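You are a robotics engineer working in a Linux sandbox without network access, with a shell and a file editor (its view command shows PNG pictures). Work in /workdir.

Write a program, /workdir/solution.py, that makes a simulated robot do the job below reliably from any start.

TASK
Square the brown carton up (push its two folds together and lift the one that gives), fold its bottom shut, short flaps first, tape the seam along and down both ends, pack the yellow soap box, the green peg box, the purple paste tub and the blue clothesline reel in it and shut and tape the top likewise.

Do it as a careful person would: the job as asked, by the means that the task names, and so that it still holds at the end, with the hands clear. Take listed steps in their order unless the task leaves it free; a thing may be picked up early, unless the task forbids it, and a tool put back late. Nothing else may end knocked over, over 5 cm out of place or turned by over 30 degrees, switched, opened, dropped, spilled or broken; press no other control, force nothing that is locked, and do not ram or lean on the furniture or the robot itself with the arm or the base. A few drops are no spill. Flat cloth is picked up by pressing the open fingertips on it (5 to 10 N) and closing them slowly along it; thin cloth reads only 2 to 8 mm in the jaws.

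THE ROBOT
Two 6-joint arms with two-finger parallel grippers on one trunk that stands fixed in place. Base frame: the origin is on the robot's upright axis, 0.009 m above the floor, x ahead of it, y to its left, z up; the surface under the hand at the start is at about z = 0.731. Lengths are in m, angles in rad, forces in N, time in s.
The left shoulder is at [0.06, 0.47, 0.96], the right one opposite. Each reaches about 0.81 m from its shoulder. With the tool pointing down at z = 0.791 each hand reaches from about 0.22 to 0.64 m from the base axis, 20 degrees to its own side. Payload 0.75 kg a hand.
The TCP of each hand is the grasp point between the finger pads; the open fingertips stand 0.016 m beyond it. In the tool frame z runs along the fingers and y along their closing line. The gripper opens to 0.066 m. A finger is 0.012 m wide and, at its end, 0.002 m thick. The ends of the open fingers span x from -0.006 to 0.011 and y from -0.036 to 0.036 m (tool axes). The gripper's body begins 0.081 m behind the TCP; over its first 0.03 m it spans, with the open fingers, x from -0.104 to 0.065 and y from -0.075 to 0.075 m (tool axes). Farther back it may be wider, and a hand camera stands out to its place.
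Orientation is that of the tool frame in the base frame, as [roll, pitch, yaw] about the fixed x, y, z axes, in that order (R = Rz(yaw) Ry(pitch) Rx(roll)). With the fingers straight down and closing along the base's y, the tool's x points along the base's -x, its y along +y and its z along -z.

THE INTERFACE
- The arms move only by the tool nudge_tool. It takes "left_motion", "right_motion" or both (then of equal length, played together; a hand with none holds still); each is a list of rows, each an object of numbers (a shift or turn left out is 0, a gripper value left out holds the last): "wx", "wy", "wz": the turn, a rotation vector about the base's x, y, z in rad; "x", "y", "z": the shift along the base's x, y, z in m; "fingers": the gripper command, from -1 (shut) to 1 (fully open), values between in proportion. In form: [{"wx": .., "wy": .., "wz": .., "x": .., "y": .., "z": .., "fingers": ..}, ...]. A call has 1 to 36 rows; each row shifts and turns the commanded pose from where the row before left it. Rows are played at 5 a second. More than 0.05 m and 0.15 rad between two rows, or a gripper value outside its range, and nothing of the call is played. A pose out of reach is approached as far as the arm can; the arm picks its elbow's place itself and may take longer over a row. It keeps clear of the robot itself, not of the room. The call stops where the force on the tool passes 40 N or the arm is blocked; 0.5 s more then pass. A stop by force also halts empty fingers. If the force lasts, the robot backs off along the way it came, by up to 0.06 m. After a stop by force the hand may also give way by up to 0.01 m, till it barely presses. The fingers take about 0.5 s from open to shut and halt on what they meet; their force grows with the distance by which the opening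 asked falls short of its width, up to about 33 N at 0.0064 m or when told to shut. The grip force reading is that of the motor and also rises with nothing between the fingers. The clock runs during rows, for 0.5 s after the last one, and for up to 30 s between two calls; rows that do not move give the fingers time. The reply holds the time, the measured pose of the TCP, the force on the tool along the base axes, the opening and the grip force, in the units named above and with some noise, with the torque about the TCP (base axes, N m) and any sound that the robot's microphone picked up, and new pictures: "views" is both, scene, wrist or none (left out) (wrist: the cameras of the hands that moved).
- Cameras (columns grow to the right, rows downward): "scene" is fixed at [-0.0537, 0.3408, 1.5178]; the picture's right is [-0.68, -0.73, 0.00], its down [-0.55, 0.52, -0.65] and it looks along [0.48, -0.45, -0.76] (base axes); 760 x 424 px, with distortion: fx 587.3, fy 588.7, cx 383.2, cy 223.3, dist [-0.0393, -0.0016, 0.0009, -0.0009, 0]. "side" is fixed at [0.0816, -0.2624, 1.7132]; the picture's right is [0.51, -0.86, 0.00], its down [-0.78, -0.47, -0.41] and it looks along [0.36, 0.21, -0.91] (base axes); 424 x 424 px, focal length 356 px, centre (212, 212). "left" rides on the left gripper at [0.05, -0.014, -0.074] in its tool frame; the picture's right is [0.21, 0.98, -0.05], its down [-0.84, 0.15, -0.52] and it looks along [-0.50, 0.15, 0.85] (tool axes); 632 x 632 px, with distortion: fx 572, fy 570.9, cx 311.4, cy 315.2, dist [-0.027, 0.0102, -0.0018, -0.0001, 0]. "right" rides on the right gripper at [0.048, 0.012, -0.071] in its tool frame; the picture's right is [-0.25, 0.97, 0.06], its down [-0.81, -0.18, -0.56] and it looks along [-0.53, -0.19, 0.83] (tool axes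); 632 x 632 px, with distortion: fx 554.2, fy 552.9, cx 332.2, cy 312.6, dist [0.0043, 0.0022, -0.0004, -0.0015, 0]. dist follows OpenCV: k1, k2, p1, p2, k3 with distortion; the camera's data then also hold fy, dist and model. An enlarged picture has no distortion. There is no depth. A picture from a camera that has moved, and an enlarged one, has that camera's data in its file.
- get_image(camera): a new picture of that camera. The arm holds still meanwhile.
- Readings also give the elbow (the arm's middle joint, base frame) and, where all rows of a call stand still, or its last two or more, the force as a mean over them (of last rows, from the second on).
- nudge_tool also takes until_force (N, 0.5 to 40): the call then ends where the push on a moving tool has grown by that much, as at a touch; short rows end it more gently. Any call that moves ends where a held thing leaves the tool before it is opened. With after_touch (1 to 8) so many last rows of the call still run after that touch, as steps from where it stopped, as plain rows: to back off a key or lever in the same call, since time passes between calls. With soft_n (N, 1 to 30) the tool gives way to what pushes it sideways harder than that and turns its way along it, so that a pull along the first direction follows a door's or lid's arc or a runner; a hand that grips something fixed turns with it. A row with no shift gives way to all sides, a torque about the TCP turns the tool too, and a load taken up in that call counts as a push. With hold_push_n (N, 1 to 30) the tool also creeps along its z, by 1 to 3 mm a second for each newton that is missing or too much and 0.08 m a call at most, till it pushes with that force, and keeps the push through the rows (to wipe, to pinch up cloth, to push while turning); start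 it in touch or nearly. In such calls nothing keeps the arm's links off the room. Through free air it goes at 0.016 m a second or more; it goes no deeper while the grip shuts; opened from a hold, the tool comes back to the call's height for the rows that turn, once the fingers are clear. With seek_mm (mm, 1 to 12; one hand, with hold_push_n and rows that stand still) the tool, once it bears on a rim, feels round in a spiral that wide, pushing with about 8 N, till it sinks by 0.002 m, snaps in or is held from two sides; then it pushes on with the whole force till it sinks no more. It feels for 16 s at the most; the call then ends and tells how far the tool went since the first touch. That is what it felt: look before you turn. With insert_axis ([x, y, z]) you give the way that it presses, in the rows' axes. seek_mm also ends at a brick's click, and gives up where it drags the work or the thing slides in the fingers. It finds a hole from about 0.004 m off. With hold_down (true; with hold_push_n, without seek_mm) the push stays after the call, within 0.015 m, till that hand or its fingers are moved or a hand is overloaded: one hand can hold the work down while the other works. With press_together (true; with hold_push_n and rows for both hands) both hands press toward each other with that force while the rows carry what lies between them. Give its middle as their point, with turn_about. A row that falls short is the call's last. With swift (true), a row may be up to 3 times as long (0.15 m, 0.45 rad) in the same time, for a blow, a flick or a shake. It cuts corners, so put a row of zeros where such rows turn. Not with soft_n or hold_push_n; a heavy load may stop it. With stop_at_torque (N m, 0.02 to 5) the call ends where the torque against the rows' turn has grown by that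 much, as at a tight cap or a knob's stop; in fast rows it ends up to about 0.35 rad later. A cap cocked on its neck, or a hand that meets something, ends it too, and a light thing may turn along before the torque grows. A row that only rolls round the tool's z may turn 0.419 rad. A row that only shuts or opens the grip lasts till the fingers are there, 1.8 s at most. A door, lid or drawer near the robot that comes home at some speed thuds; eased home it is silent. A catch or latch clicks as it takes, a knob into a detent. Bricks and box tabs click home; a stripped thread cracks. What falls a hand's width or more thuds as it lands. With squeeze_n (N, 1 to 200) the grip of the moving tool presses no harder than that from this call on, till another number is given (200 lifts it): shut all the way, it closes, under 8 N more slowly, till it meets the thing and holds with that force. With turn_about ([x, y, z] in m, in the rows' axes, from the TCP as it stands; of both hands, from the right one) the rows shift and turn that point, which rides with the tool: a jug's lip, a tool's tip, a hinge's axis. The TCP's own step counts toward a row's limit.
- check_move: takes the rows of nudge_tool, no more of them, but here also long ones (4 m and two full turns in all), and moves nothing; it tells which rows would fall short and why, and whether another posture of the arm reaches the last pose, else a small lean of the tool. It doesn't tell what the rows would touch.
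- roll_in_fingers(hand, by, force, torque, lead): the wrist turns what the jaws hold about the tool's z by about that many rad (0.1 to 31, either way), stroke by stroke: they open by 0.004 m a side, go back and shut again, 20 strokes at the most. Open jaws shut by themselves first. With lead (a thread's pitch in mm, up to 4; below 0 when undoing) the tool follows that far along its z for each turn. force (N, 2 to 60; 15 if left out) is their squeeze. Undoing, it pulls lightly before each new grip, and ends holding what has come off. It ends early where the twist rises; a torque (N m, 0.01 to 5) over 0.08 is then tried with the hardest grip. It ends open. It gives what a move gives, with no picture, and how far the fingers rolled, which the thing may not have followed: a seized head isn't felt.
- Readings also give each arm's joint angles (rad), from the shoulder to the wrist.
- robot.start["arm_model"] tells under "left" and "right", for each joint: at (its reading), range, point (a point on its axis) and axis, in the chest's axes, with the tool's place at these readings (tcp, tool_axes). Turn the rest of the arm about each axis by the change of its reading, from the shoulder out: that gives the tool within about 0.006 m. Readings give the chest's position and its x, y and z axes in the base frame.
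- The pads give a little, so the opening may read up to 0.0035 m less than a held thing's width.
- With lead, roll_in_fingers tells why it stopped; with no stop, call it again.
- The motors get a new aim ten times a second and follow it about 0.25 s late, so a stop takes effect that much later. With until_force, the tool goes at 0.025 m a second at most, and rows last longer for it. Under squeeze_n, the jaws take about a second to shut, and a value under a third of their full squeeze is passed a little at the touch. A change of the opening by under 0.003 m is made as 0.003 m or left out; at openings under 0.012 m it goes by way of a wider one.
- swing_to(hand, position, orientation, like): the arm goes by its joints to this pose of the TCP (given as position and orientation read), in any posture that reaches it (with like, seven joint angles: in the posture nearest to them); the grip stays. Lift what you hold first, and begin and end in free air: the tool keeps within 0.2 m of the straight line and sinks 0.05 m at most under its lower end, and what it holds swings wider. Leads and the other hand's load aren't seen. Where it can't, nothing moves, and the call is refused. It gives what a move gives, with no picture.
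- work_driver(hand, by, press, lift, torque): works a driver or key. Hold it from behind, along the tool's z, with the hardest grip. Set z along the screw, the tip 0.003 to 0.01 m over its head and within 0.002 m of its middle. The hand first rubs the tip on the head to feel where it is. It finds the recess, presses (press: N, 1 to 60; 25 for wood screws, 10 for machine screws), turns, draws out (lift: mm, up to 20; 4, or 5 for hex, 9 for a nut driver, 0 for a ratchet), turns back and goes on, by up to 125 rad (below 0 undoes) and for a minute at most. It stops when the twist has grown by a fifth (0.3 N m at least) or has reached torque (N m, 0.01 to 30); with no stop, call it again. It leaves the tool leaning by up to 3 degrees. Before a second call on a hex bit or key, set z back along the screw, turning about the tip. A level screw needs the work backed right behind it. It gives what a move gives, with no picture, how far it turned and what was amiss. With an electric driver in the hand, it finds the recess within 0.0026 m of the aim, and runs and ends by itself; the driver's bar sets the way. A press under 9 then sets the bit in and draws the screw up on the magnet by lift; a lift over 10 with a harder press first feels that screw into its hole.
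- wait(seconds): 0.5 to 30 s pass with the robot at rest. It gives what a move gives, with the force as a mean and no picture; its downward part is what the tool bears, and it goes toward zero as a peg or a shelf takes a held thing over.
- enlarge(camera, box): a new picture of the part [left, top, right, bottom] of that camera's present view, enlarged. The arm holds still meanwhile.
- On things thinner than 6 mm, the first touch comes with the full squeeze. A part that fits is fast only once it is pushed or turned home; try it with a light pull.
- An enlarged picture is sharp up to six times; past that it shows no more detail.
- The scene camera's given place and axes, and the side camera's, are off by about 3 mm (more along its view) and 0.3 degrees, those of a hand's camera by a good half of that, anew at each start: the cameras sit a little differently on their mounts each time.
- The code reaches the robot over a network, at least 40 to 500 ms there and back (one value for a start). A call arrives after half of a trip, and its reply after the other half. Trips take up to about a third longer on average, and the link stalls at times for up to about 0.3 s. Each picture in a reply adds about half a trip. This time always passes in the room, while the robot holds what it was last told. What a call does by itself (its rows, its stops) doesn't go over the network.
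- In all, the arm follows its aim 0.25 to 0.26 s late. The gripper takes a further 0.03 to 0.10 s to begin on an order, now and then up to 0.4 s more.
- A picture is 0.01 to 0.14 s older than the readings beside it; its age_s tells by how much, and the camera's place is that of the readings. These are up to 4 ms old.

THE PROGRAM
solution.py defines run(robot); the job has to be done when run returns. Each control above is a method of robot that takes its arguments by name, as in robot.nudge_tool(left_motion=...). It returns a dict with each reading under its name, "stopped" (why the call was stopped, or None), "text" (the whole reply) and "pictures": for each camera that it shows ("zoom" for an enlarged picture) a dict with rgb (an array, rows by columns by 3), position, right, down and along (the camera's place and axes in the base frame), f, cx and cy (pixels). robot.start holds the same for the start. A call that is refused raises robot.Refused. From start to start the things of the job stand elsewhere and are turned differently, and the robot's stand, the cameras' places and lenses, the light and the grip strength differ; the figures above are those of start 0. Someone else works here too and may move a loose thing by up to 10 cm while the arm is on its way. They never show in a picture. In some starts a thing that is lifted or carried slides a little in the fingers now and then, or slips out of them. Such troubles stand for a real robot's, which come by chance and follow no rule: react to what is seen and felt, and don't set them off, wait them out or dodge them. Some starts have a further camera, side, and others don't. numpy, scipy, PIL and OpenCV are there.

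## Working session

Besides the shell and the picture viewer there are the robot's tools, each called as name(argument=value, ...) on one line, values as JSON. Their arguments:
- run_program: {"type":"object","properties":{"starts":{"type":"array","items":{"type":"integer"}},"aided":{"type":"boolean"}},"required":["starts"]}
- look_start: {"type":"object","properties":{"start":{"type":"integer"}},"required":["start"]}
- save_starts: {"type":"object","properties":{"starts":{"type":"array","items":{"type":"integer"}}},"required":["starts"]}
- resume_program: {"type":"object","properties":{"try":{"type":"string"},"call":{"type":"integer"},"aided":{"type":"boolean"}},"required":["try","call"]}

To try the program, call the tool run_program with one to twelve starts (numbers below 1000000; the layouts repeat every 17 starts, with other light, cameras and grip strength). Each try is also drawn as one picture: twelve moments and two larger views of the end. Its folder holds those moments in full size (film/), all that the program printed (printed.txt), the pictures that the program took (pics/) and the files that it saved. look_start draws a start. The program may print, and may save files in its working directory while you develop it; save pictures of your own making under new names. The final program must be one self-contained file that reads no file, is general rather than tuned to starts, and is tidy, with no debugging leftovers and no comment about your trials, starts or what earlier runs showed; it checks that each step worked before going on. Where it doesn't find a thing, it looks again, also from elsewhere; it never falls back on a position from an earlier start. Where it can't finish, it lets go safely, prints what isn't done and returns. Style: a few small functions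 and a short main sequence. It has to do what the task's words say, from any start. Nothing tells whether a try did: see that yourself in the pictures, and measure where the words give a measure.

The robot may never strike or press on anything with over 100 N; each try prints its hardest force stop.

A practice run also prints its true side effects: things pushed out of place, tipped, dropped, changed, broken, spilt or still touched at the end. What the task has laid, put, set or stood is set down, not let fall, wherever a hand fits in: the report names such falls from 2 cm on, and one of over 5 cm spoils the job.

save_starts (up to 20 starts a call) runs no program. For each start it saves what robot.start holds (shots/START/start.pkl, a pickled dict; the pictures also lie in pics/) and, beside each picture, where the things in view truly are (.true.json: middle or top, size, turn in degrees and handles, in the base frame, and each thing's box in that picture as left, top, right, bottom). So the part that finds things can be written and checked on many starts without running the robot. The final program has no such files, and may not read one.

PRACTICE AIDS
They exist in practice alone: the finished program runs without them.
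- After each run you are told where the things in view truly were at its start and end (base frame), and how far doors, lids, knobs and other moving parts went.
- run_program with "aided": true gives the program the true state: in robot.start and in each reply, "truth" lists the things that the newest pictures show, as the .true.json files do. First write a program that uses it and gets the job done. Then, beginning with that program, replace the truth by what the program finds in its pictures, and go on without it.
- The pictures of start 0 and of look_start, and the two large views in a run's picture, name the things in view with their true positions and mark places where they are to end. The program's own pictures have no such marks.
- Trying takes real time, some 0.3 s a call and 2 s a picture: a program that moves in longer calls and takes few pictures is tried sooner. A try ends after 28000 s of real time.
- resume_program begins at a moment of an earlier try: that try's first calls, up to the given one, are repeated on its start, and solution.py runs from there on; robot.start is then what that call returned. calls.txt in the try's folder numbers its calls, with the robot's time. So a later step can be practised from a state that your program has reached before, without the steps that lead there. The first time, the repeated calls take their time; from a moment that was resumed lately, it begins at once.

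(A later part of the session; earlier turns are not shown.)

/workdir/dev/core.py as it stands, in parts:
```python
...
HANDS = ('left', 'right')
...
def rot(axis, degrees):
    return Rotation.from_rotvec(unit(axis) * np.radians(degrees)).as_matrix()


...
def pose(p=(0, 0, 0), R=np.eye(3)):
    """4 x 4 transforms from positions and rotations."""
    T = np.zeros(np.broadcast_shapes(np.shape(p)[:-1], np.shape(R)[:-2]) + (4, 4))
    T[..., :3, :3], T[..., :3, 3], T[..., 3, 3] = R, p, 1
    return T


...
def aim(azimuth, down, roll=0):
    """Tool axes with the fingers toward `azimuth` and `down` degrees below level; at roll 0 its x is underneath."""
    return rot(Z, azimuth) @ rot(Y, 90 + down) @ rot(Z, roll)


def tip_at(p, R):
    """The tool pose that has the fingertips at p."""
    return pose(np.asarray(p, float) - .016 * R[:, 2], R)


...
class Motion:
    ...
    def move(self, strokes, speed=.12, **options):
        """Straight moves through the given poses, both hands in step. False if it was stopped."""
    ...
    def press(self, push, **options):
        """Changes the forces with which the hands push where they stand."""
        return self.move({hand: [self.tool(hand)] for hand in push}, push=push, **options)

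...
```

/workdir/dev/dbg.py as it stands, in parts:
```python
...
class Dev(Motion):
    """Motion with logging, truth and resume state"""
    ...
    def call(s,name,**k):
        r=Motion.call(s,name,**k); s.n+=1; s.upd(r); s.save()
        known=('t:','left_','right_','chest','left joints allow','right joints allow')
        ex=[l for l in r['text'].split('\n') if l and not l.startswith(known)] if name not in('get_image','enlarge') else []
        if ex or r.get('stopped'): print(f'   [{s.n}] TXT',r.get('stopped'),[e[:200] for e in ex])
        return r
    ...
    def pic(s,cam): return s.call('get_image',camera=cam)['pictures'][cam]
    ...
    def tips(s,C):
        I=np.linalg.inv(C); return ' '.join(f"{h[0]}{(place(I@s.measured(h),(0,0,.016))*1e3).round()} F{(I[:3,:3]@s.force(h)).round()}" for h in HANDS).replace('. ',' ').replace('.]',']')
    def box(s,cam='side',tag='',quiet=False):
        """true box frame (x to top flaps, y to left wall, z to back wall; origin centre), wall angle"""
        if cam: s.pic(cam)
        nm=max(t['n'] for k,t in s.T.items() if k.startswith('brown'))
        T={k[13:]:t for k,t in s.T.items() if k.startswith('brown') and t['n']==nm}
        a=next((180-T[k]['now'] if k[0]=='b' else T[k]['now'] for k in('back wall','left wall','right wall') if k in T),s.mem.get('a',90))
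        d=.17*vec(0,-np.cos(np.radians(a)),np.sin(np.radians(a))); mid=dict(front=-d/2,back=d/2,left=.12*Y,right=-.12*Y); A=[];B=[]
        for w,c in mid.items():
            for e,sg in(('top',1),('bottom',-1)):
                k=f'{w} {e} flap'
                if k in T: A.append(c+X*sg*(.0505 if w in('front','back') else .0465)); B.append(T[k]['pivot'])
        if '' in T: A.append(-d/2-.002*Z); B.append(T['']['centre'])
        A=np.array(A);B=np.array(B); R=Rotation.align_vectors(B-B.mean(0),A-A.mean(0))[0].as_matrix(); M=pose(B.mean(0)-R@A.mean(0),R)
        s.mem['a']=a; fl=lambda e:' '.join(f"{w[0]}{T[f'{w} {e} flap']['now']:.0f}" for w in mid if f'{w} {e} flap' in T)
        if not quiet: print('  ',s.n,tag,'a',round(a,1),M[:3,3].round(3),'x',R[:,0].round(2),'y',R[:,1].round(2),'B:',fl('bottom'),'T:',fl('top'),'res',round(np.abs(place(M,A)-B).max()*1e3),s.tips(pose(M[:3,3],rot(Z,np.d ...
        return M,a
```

View /workdir/pics/a.png

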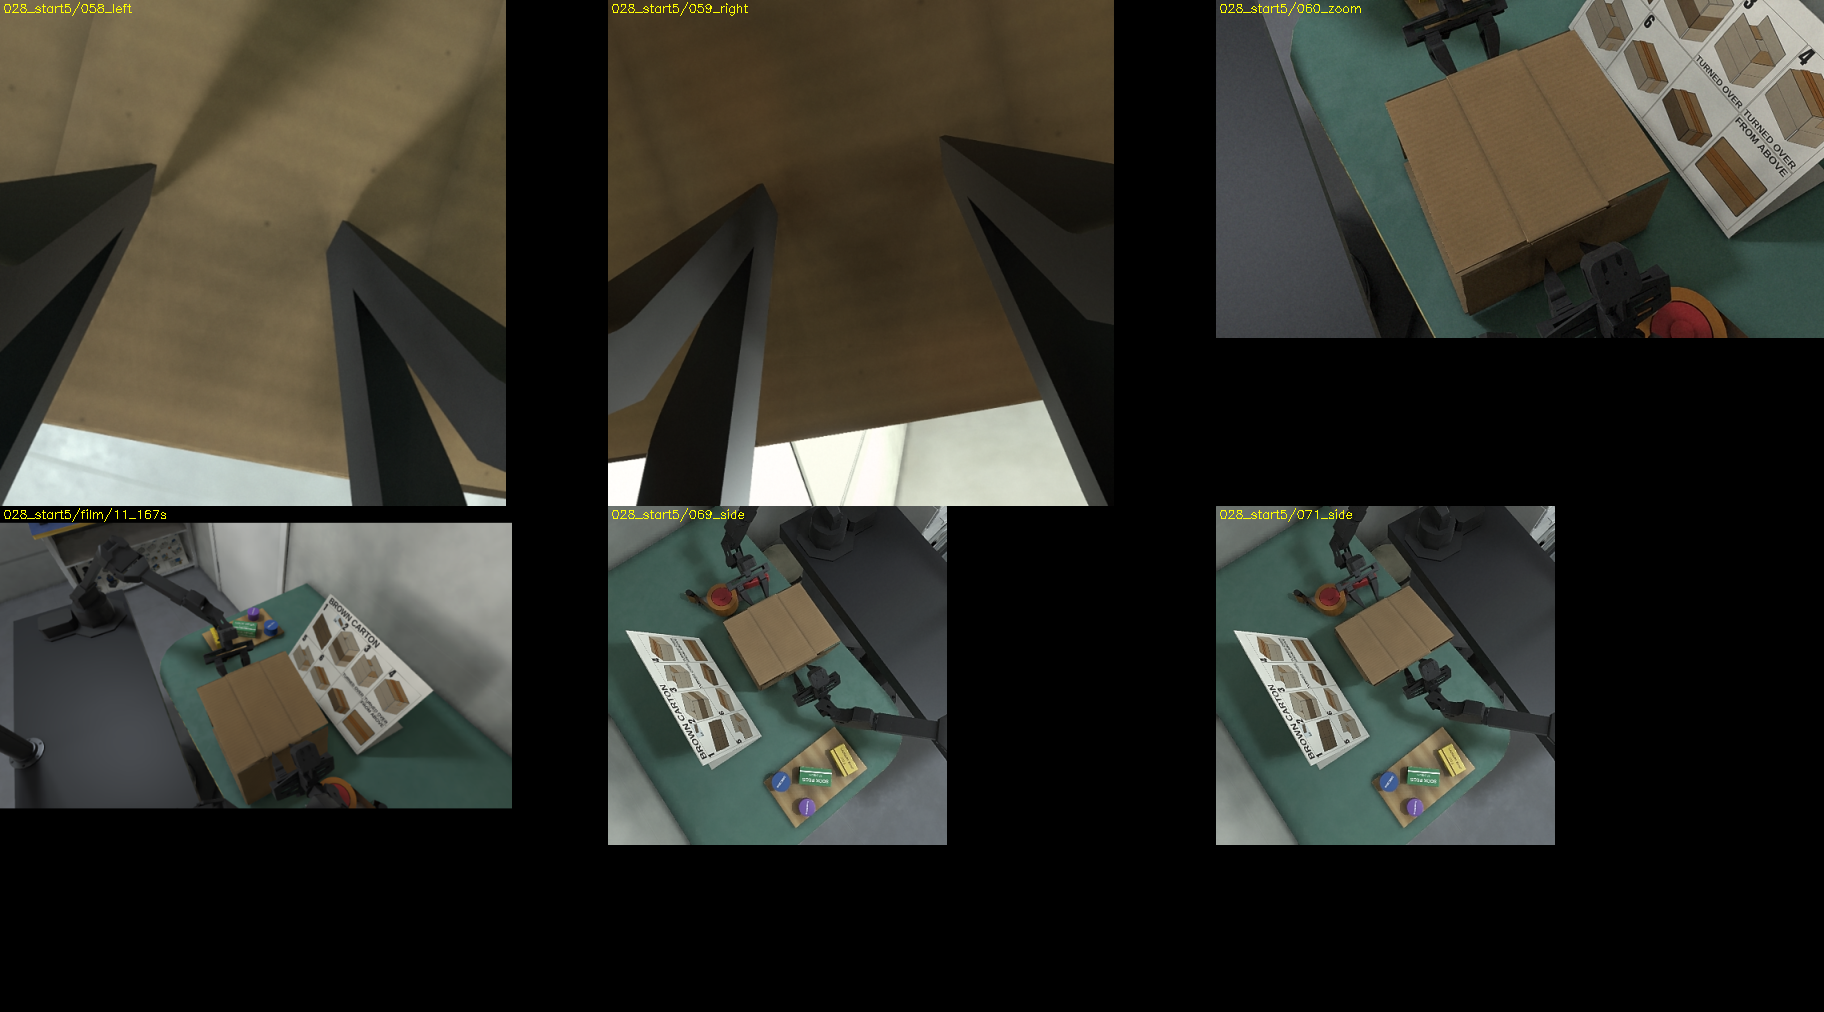

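```bash
cd /workdir && cat > solution.py <<'EOF'
import sys; sys.path.insert(0,'/workdir/dev')
from dbg import *
def run(robot):
    m=Dev(robot,('022',6)); C=pose((.429,-.085,.742),rot(Z,-2)); R=C[:3,:3]
    P=lambda x,y,z,R: C@tip_at((x,y,z),R)
    m.move(dict(left=[P(0,.25,.25,aim(-90,60,-90))]))
    for name,RR,w,z,N in (('air',aim(90,90,90),0,.05,0),('vert',aim(90,90,90),0,.014,12),('vert open',aim(90,90,90),.04,.014,12),('outer',aim(90,55,90),0,.015,12),('xside',aim(0,55,0),0,.017,12),('xside5',aim(0,55,0),0,.017,5)):
        m.move(dict(right=[P(0,-.09,.06,RR)]),grip=dict(right=w)); m.move(dict(right=[P(0,-.09,z,RR)]),.05); m.press(dict(right=-N*Z))
        for y in (-.05,-.09):
            m.move(dict(right=[P(0,y,z,RR)]),.04); s=m.tips(C).split(' r')[1]; m.pic('side'); print(name,y,s,m.T['brown carton']['centre'])
        m.move(dict(right=[P(0,-.09,.06,RR)]),push=dict(right=0*Z))
EOF
python3 dev/dry.py 5 022 6 2>&1| tail -1
```

```text
xside5 -0.09 [ -4 -97  10] F[ 2 -0  1] [0.429, -0.085, 0.744]
```

resume_program(try="022_start5", call=6, aided=true)

```text
start 5: the program ran to its end; ended at 82 s after 49 calls; force stops 0; side effects: none; picture: runs/029_start5/film.png
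truly, at the start (base frame, m): brown carton middle [0.429, -0.085, 0.744], turned -92.0 degrees; yellow soap box middle [0.455, 0.213, 0.772], turned 85.0 degrees; brown carton inside top [0.385, -0.084, 0.831], turned -92.0 degrees; green peg box middle [0.558, 0.206, 0.774], turned -37.0 degrees; purple paste tub middle [0.629, 0.265, 0.774], turned 51.0 degrees; blue clothesline reel middle [0.656, 0.163, 0.774], turned 21.0 degrees; goods board middle [0.553, 0.207, 0.749], turned -85.0 degrees; brown carton left bottom flap middle [0.341, -0.047, 0.751], turned to 0.0 degrees (shut 90.0, open 0.0); brown carton front bottom flap middle [0.336, -0.082, 0.744], turned to 0.0 degrees (shut 90.0, open 0.0); brown carton back bottom flap middle [0.329, -0.252, 0.754], turned to 0.0 degrees (shut 90.0, open 0.0); brown carton left wall middle [0.431, -0.05, 0.751], turned to 2.0 degrees (shut 90.0, open 0.0); brown carton right bottom flap middle [0.332, -0.287, 0.747], turned to -0.0 degrees (shut 90.0, open 0.0); brown carton back wall middle [0.423, -0.255, 0.754], turned to 178.0 degrees (shut 90.0, open 0.0); brown carton left top flap middle [0.52, -0.054, 0.751], turned to 0.0 degrees (shut 90.0, open 0.0); brown carton front top flap middle [0.523, -0.089, 0.744], turned to 0.0 degrees (shut 90.0, open 0.0); brown carton back top flap middle [0.517, -0.259, 0.754], turned to 0.0 degrees (shut 90.0, open 0.0)
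truly, at the end (base frame, m): brown carton middle [0.4, -0.084, 0.744], turned -91.0 degrees; yellow soap box middle [0.455, 0.213, 0.772], turned 85.0 degrees; brown carton inside top [0.356, -0.083, 0.831], turned -91.0 degrees; green peg box middle [0.558, 0.206, 0.774], turned -37.0 degrees; purple paste tub middle [0.629, 0.265, 0.774], turned 51.0 degrees; blue clothesline reel middle [0.656, 0.163, 0.774], turned 21.0 degrees; brown carton back wall middle [0.397, -0.254, 0.754], turned to 178.0 degrees (shut 90.0, open 0.0); brown carton back top flap middle [0.491, -0.256, 0.754], turned to 0.0 degrees (shut 90.0, open 0.0); brown carton front top flap middle [0.494, -0.086, 0.744], turned to 0.0 degrees (shut 90.0, open 0.0); brown carton back bottom flap middle [0.303, -0.252, 0.754], turned to 0.0 degrees (shut 90.0, open 0.0); brown carton left wall middle [0.401, -0.049, 0.751], turned to 2.0 degrees (shut 90.0, open 0.0); brown carton front bottom flap middle [0.307, -0.082, 0.744], turned to 0.0 degrees (shut 90.0, open 0.0); brown carton left top flap middle [0.491, -0.051, 0.751], turned to 0.0 degrees (shut 90.0, open 0.0); brown carton right bottom flap middle [0.306, -0.287, 0.747], turned to -0.0 degrees (shut 90.0, open 0.0); brown carton left bottom flap middle [0.311, -0.047, 0.751], turned to 0.0 degrees (shut 90.0, open 0.0); goods board middle [0.553, 0.207, 0.749], turned -85.0 degrees
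truly, parts that move: brown carton left bottom flap turns from 90 (shut) to 0 (open) degrees: 0 at the start, 0 to 0 on the way, 0 at the end; brown carton front bottom flap turns from 90 (shut) to 0 (open) degrees: 0 at the start, 0 to 0 on the way, 0 at the end; brown carton back bottom flap turns from 90 (shut) to 0 (open) degrees: 0 at the start, 0 to 0 on the way, 0 at the end; brown carton left wall turns from 90 (shut) to 0 (open) degrees: 2 at the start, 2 to 2 on the way, 2 at the end; brown carton right bottom flap turns from 90 (shut) to 0 (open) degrees: -0 at the start, -0 to -0 on the way, -0 at the end; brown carton back wall turns from 90 (shut) to 0 (open) degrees: 178 at the start, 178 to 178 on the way, 178 at the end; brown carton left top flap turns from 90 (shut) to 0 (open) degrees: 0 at the start, 0 to 0 on the way, 0 at the end; brown carton front top flap turns from 90 (shut) to 0 (open) degrees: 0 at the start, 0 to 0 on the way, 0 at the end
air -0.05 [  2 -50  52] F[-4 -6  0] [0.429, -0.085, 0.744]
air -0.09 [  0 -90  48] F[ 5  5 -3] [0.429, -0.085, 0.744]
vert -0.05 [ 10 -64  16] F[ -4 -11  23] [0.44, -0.06, 0.744]
vert -0.09 [ -3 -79  16] F[ 5  8 13] [0.424, -0.075, 0.744]
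vert open -0.05 [ 10 -64  16] F[ -5 -12  22] [0.432, -0.062, 0.744]
vert open -0.09 [ -3 -81  16] F[ 5  8 12] [0.416, -0.078, 0.744]
outer -0.05 [ 10 -61  16] F[ -5 -11  22] [0.427, -0.058, 0.744]
outer -0.09 [ -5 -82  16] F[ 5  8 10] [0.409, -0.08, 0.744]
xside -0.05 [ 12 -65  21] F[ -6 -13  24] [0.42, -0.065, 0.744]
xside -0.09 [ -2 -79  21] F[ 4  8 12] [0.402, -0.079, 0.744]
xside5 -0.05 [  8 -57  21] F[-3 -8 11] [0.412, -0.055, 0.744]
xside5 -0.09 [ -2 -80  21] F[3 7 4] [0.401, -0.079, 0.744]
```

```bash
cd /workdir && cat > solution.py <<'EOF'
import sys; sys.path.insert(0,'/workdir/dev')
from dbg import *
def run(robot):
    m=Dev(robot,('028',47)); C=m.mem['C']; B,a=m.box()
    def G(h,out,tilt,z): s=m.arms[h].side; return tip_at((0,.05+s*(.124+out),z),aim(-90*s,tilt,0))
    m.move(dict(left=[B@G('left',.003,28,.02)],right=[B@G('right',.003,28,.0)]),.04); m.box(tag='shifted')
    m.move({h:[B@G(h,.02,28,.01),B@G(h,.02,28,.015)] for h in HANDS},.05); m.box(tag='out')
    m.move({h:[B@G(h,.003,28,.015)] for h in HANDS},.03); m.box(tag='at')
    m.press({h:-m.arms[h].side*5*B[:3,1] for h in HANDS}); m.box(tag='squeezed')
    m.call('wait',seconds=5); m.box(tag='wait')
    for dz in (.003,.006,.009,.012,.016,.02,.03,.05):
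        m.move({h:[B@G(h,.003,28,.015+dz)] for h in HANDS},.02); m.box(tag=dz)
    m.call('wait',seconds=5); m.box(tag='wait')
EOF
sed -i "s/'B:',fl('bottom'),'T:',fl('top'),'res',round(np.abs(place(M,A)-B).max()\*1e3),/*([] if all(abs(t['now'])<2 for k,t in T.items() if 'flap' in k) else ['B:',fl('bottom'),'T:',fl('top')]),'|',/" dev/dbg.py; python3 dev/dry.py 5 028 47 2>&1| tail -1
```

```text
   76 wait a 89.7 [ 0.422 -0.219  0.831] x [ 1.   -0.03  0.  ] y [ 0.03  1.   -0.  ] | l[-13 163  76] F[ 1 -2  2] r[ -6 -67  69] F[-3  2 -1]
```

resume_program(try="028_start5", call=47, aided=true)

```text
start 5: the program ran to its end; ended at 189 s after 29 calls; force stops 0; side effects: parcel right is still touched; parcel left is still touched; picture: runs/030_start5/film.png
truly, at the start (base frame, m): brown carton middle [0.429, -0.085, 0.744], turned -92.0 degrees; yellow soap box middle [0.455, 0.213, 0.772], turned 85.0 degrees; brown carton inside top [0.385, -0.084, 0.831], turned -92.0 degrees; green peg box middle [0.558, 0.206, 0.774], turned -37.0 degrees; purple paste tub middle [0.629, 0.265, 0.774], turned 51.0 degrees; blue clothesline reel middle [0.656, 0.163, 0.774], turned 21.0 degrees; goods board middle [0.553, 0.207, 0.749], turned -85.0 degrees; brown carton left bottom flap middle [0.341, -0.047, 0.751], turned to 0.0 degrees (shut 90.0, open 0.0); brown carton front bottom flap middle [0.336, -0.082, 0.744], turned to 0.0 degrees (shut 90.0, open 0.0); brown carton back bottom flap middle [0.329, -0.252, 0.754], turned to 0.0 degrees (shut 90.0, open 0.0); brown carton left wall middle [0.431, -0.05, 0.751], turned to 2.0 degrees (shut 90.0, open 0.0); brown carton right bottom flap middle [0.332, -0.287, 0.747], turned to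 -0.0 degrees (shut 90.0, open 0.0); brown carton back wall middle [0.423, -0.255, 0.754], turned to 178.0 degrees (shut 90.0, open 0.0); brown carton left top flap middle [0.52, -0.054, 0.751], turned to 0.0 degrees (shut 90.0, open 0.0); brown carton front top flap middle [0.523, -0.089, 0.744], turned to 0.0 degrees (shut 90.0, open 0.0); brown carton back top flap middle [0.517, -0.259, 0.754], turned to 0.0 degrees (shut 90.0, open 0.0)
truly, at the end (base frame, m): brown carton middle [0.423, -0.176, 0.744], turned -92.0 degrees; yellow soap box middle [0.455, 0.213, 0.772], turned 85.0 degrees; green peg box middle [0.558, 0.206, 0.774], turned -37.0 degrees; purple paste tub middle [0.629, 0.265, 0.774], turned 51.0 degrees; blue clothesline reel middle [0.656, 0.163, 0.774], turned 21.0 degrees; brown carton right wall middle [0.418, -0.295, 0.831], turned to 91.7 degrees (shut 90.0, open 0.0); brown carton left wall middle [0.428, -0.052, 0.831], turned to 91.7 degrees (shut 90.0, open 0.0); brown carton right bottom flap middle [0.328, -0.292, 0.831], turned to 0.0 degrees (shut 90.0, open 0.0); brown carton left bottom flap middle [0.338, -0.048, 0.831], turned to -0.0 degrees (shut 90.0, open 0.0); brown carton right top flap middle [0.508, -0.299, 0.831], turned to 0.0 degrees (shut 90.0, open 0.0); brown carton left top flap middle [0.518, -0.055, 0.831], turned to -0.0 degrees (shut 90.0, open 0.0); brown carton back wall middle [0.423, -0.171, 0.918], turned to 88.3 degrees (shut 90.0, open 0.0); brown carton back bottom flap middle [0.329, -0.167, 0.918], turned to 0.1 degrees (shut 90.0, open 0.0); brown carton back top flap middle [0.517, -0.175, 0.918], turned to 0.1 degrees (shut 90.0, open 0.0); brown carton front bottom flap middle [0.329, -0.172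, 0.744], turned to 0.0 degrees (shut 90.0, open 0.0); brown carton front top flap middle [0.516, -0.18, 0.744], turned to 0.1 degrees (shut 90.0, open 0.0)
truly, parts that move: brown carton left bottom flap turns from 90 (shut) to 0 (open) degrees: 0 at the start, 0 to 0 on the way, -0 at the end; brown carton front bottom flap turns from 90 (shut) to 0 (open) degrees: 0 at the start, 0 to 0 on the way, 0 at the end; brown carton back bottom flap turns from 90 (shut) to 0 (open) degrees: 0 at the start, 0 to 0.1 on the way, 0.1 at the end; brown carton left wall turns from 90 (shut) to 0 (open) degrees: 2 at the start, 2 to 95.1 on the way, 91.7 at the end; brown carton right bottom flap turns from 90 (shut) to 0 (open) degrees: -0 at the start, -0 to -0 on the way, 0 at the end; brown carton back wall turns from 90 (shut) to 0 (open) degrees: 178 at the start, 84.9 to 178 on the way, 88.3 at the end; brown carton left top flap turns from 90 (shut) to 0 (open) degrees: 0 at the start, 0 to 0 on the way, -0 at the end; brown carton front top flap turns from 90 (shut) to 0 (open) degrees: 0 at the start, 0 to 0.1 on the way, 0.1 at the end
   48  a 89.7 [ 0.422 -0.219  0.831] x [ 1.   -0.03  0.  ] y [ 0.03  1.   -0.  ] | l[  0 144   9] F[ 1 -1  2] r[  -2 -142   17] F[-2  1 -2]
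   50 shifted a 95.1 [ 0.423 -0.175  0.831] x [ 1.   -0.04 -0.  ] y [ 0.04  1.   -0.  ] | l[ -1 132  20] F[ 5 -5 -3] r[   1 -121    0] F[ 1 -2  2]
   52 out a 91.9 [ 0.423 -0.18   0.831] x [ 1.   -0.04  0.  ] y [ 0.04  1.   -0.  ] | l[  0 156  13] F[ 5 -4 -4] r[   0 -132   14] F[ 4  0 -3]
   54 at a 92.3 [ 0.423 -0.176  0.831] x [ 1.   -0.04 -0.  ] y [ 0.04  1.   -0.  ] | l[  0 132  23] F[-4  4  2] r[  -0 -121   14] F[ 3 -1 -3]
   56 squeezed a 92.4 [ 0.423 -0.173  0.831] x [ 1.   -0.04 -0.  ] y [ 0.04  1.   -0.  ] | l[ -2 127  22] F[-2  6  0] r[  -1 -121   15] F[-1 -5 -1]
   58 wait a 92.4 [ 0.423 -0.173  0.831] x [ 1.   -0.04 -0.  ] y [ 0.04  1.   -0.  ] | l[ -2 127  23] F[-5  9  1] r[  -1 -121   15] F[-1 -5 -1]
   60 0.003 a 92.4 [ 0.423 -0.173  0.831] x [ 1.   -0.04 -0.  ] y [0.04 1.   0.  ] | l[ -3 127  22] F[-1  5 -0] r[  -1 -121   17] F[ 2 -3 -2]
   62 0.006 a 92.4 [ 0.423 -0.173  0.831] x [ 1.   -0.04 -0.  ] y [0.04 1.   0.  ] | l[ -3 127  21] F[ 0  2 -4] r[  -1 -121   20] F[ 2 -4 -3]
   64 0.009 a 92.2 [ 0.423 -0.173  0.831] x [ 1.   -0.04 -0.  ] y [0.04 1.   0.  ] | l[ -3 127  26] F[ 4  2 -3] r[  -1 -121   23] F[ 2 -5 -3]
   66 0.012 a 92.1 [ 0.423 -0.173  0.831] x [ 1.   -0.04 -0.  ] y [0.04 1.   0.  ] | l[ -2 127  30] F[ 4  3 -4] r[  -1 -121   26] F[ 3 -5 -4]
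   68 0.016 a 92.0 [ 0.423 -0.173  0.831] x [ 1.   -0.04 -0.  ] y [0.04 1.   0.  ] | l[ -2 127  34] F[ 2  2 -3] r[  -1 -120   31] F[ 3 -6 -2]
   70 0.02 a 92.0 [ 0.423 -0.173  0.831] x [ 1.   -0.04 -0.  ] y [0.04 1.   0.  ] | l[ -2 127  37] F[ 1  4 -4] r[  -1 -120   34] F[ 4 -5 -3]
   72 0.03 a 91.8 [ 0.423 -0.173  0.831] x [ 1.   -0.04 -0.  ] y [0.04 1.   0.  ] | l[ -3 128  47] F[ 1  3 -3] r[  -2 -120   44] F[ 3 -5 -3]
   74 0.05 a 91.7 [ 0.423 -0.174  0.831] x [ 1.   -0.04 -0.  ] y [0.04 1.   0.  ] | l[ -4 128  68] F[-0  3 -4] r[  -3 -120   63] F[-1 -5 -4]
   76 wait a 91.7 [ 0.423 -0.174  0.831] x [ 1.   -0.04 -0.  ] y [0.04 1.   0.  ] | l[ -4 128  67] F[ 0  3 -4] r[  -3 -120   64] F[-1 -4 -2]
```

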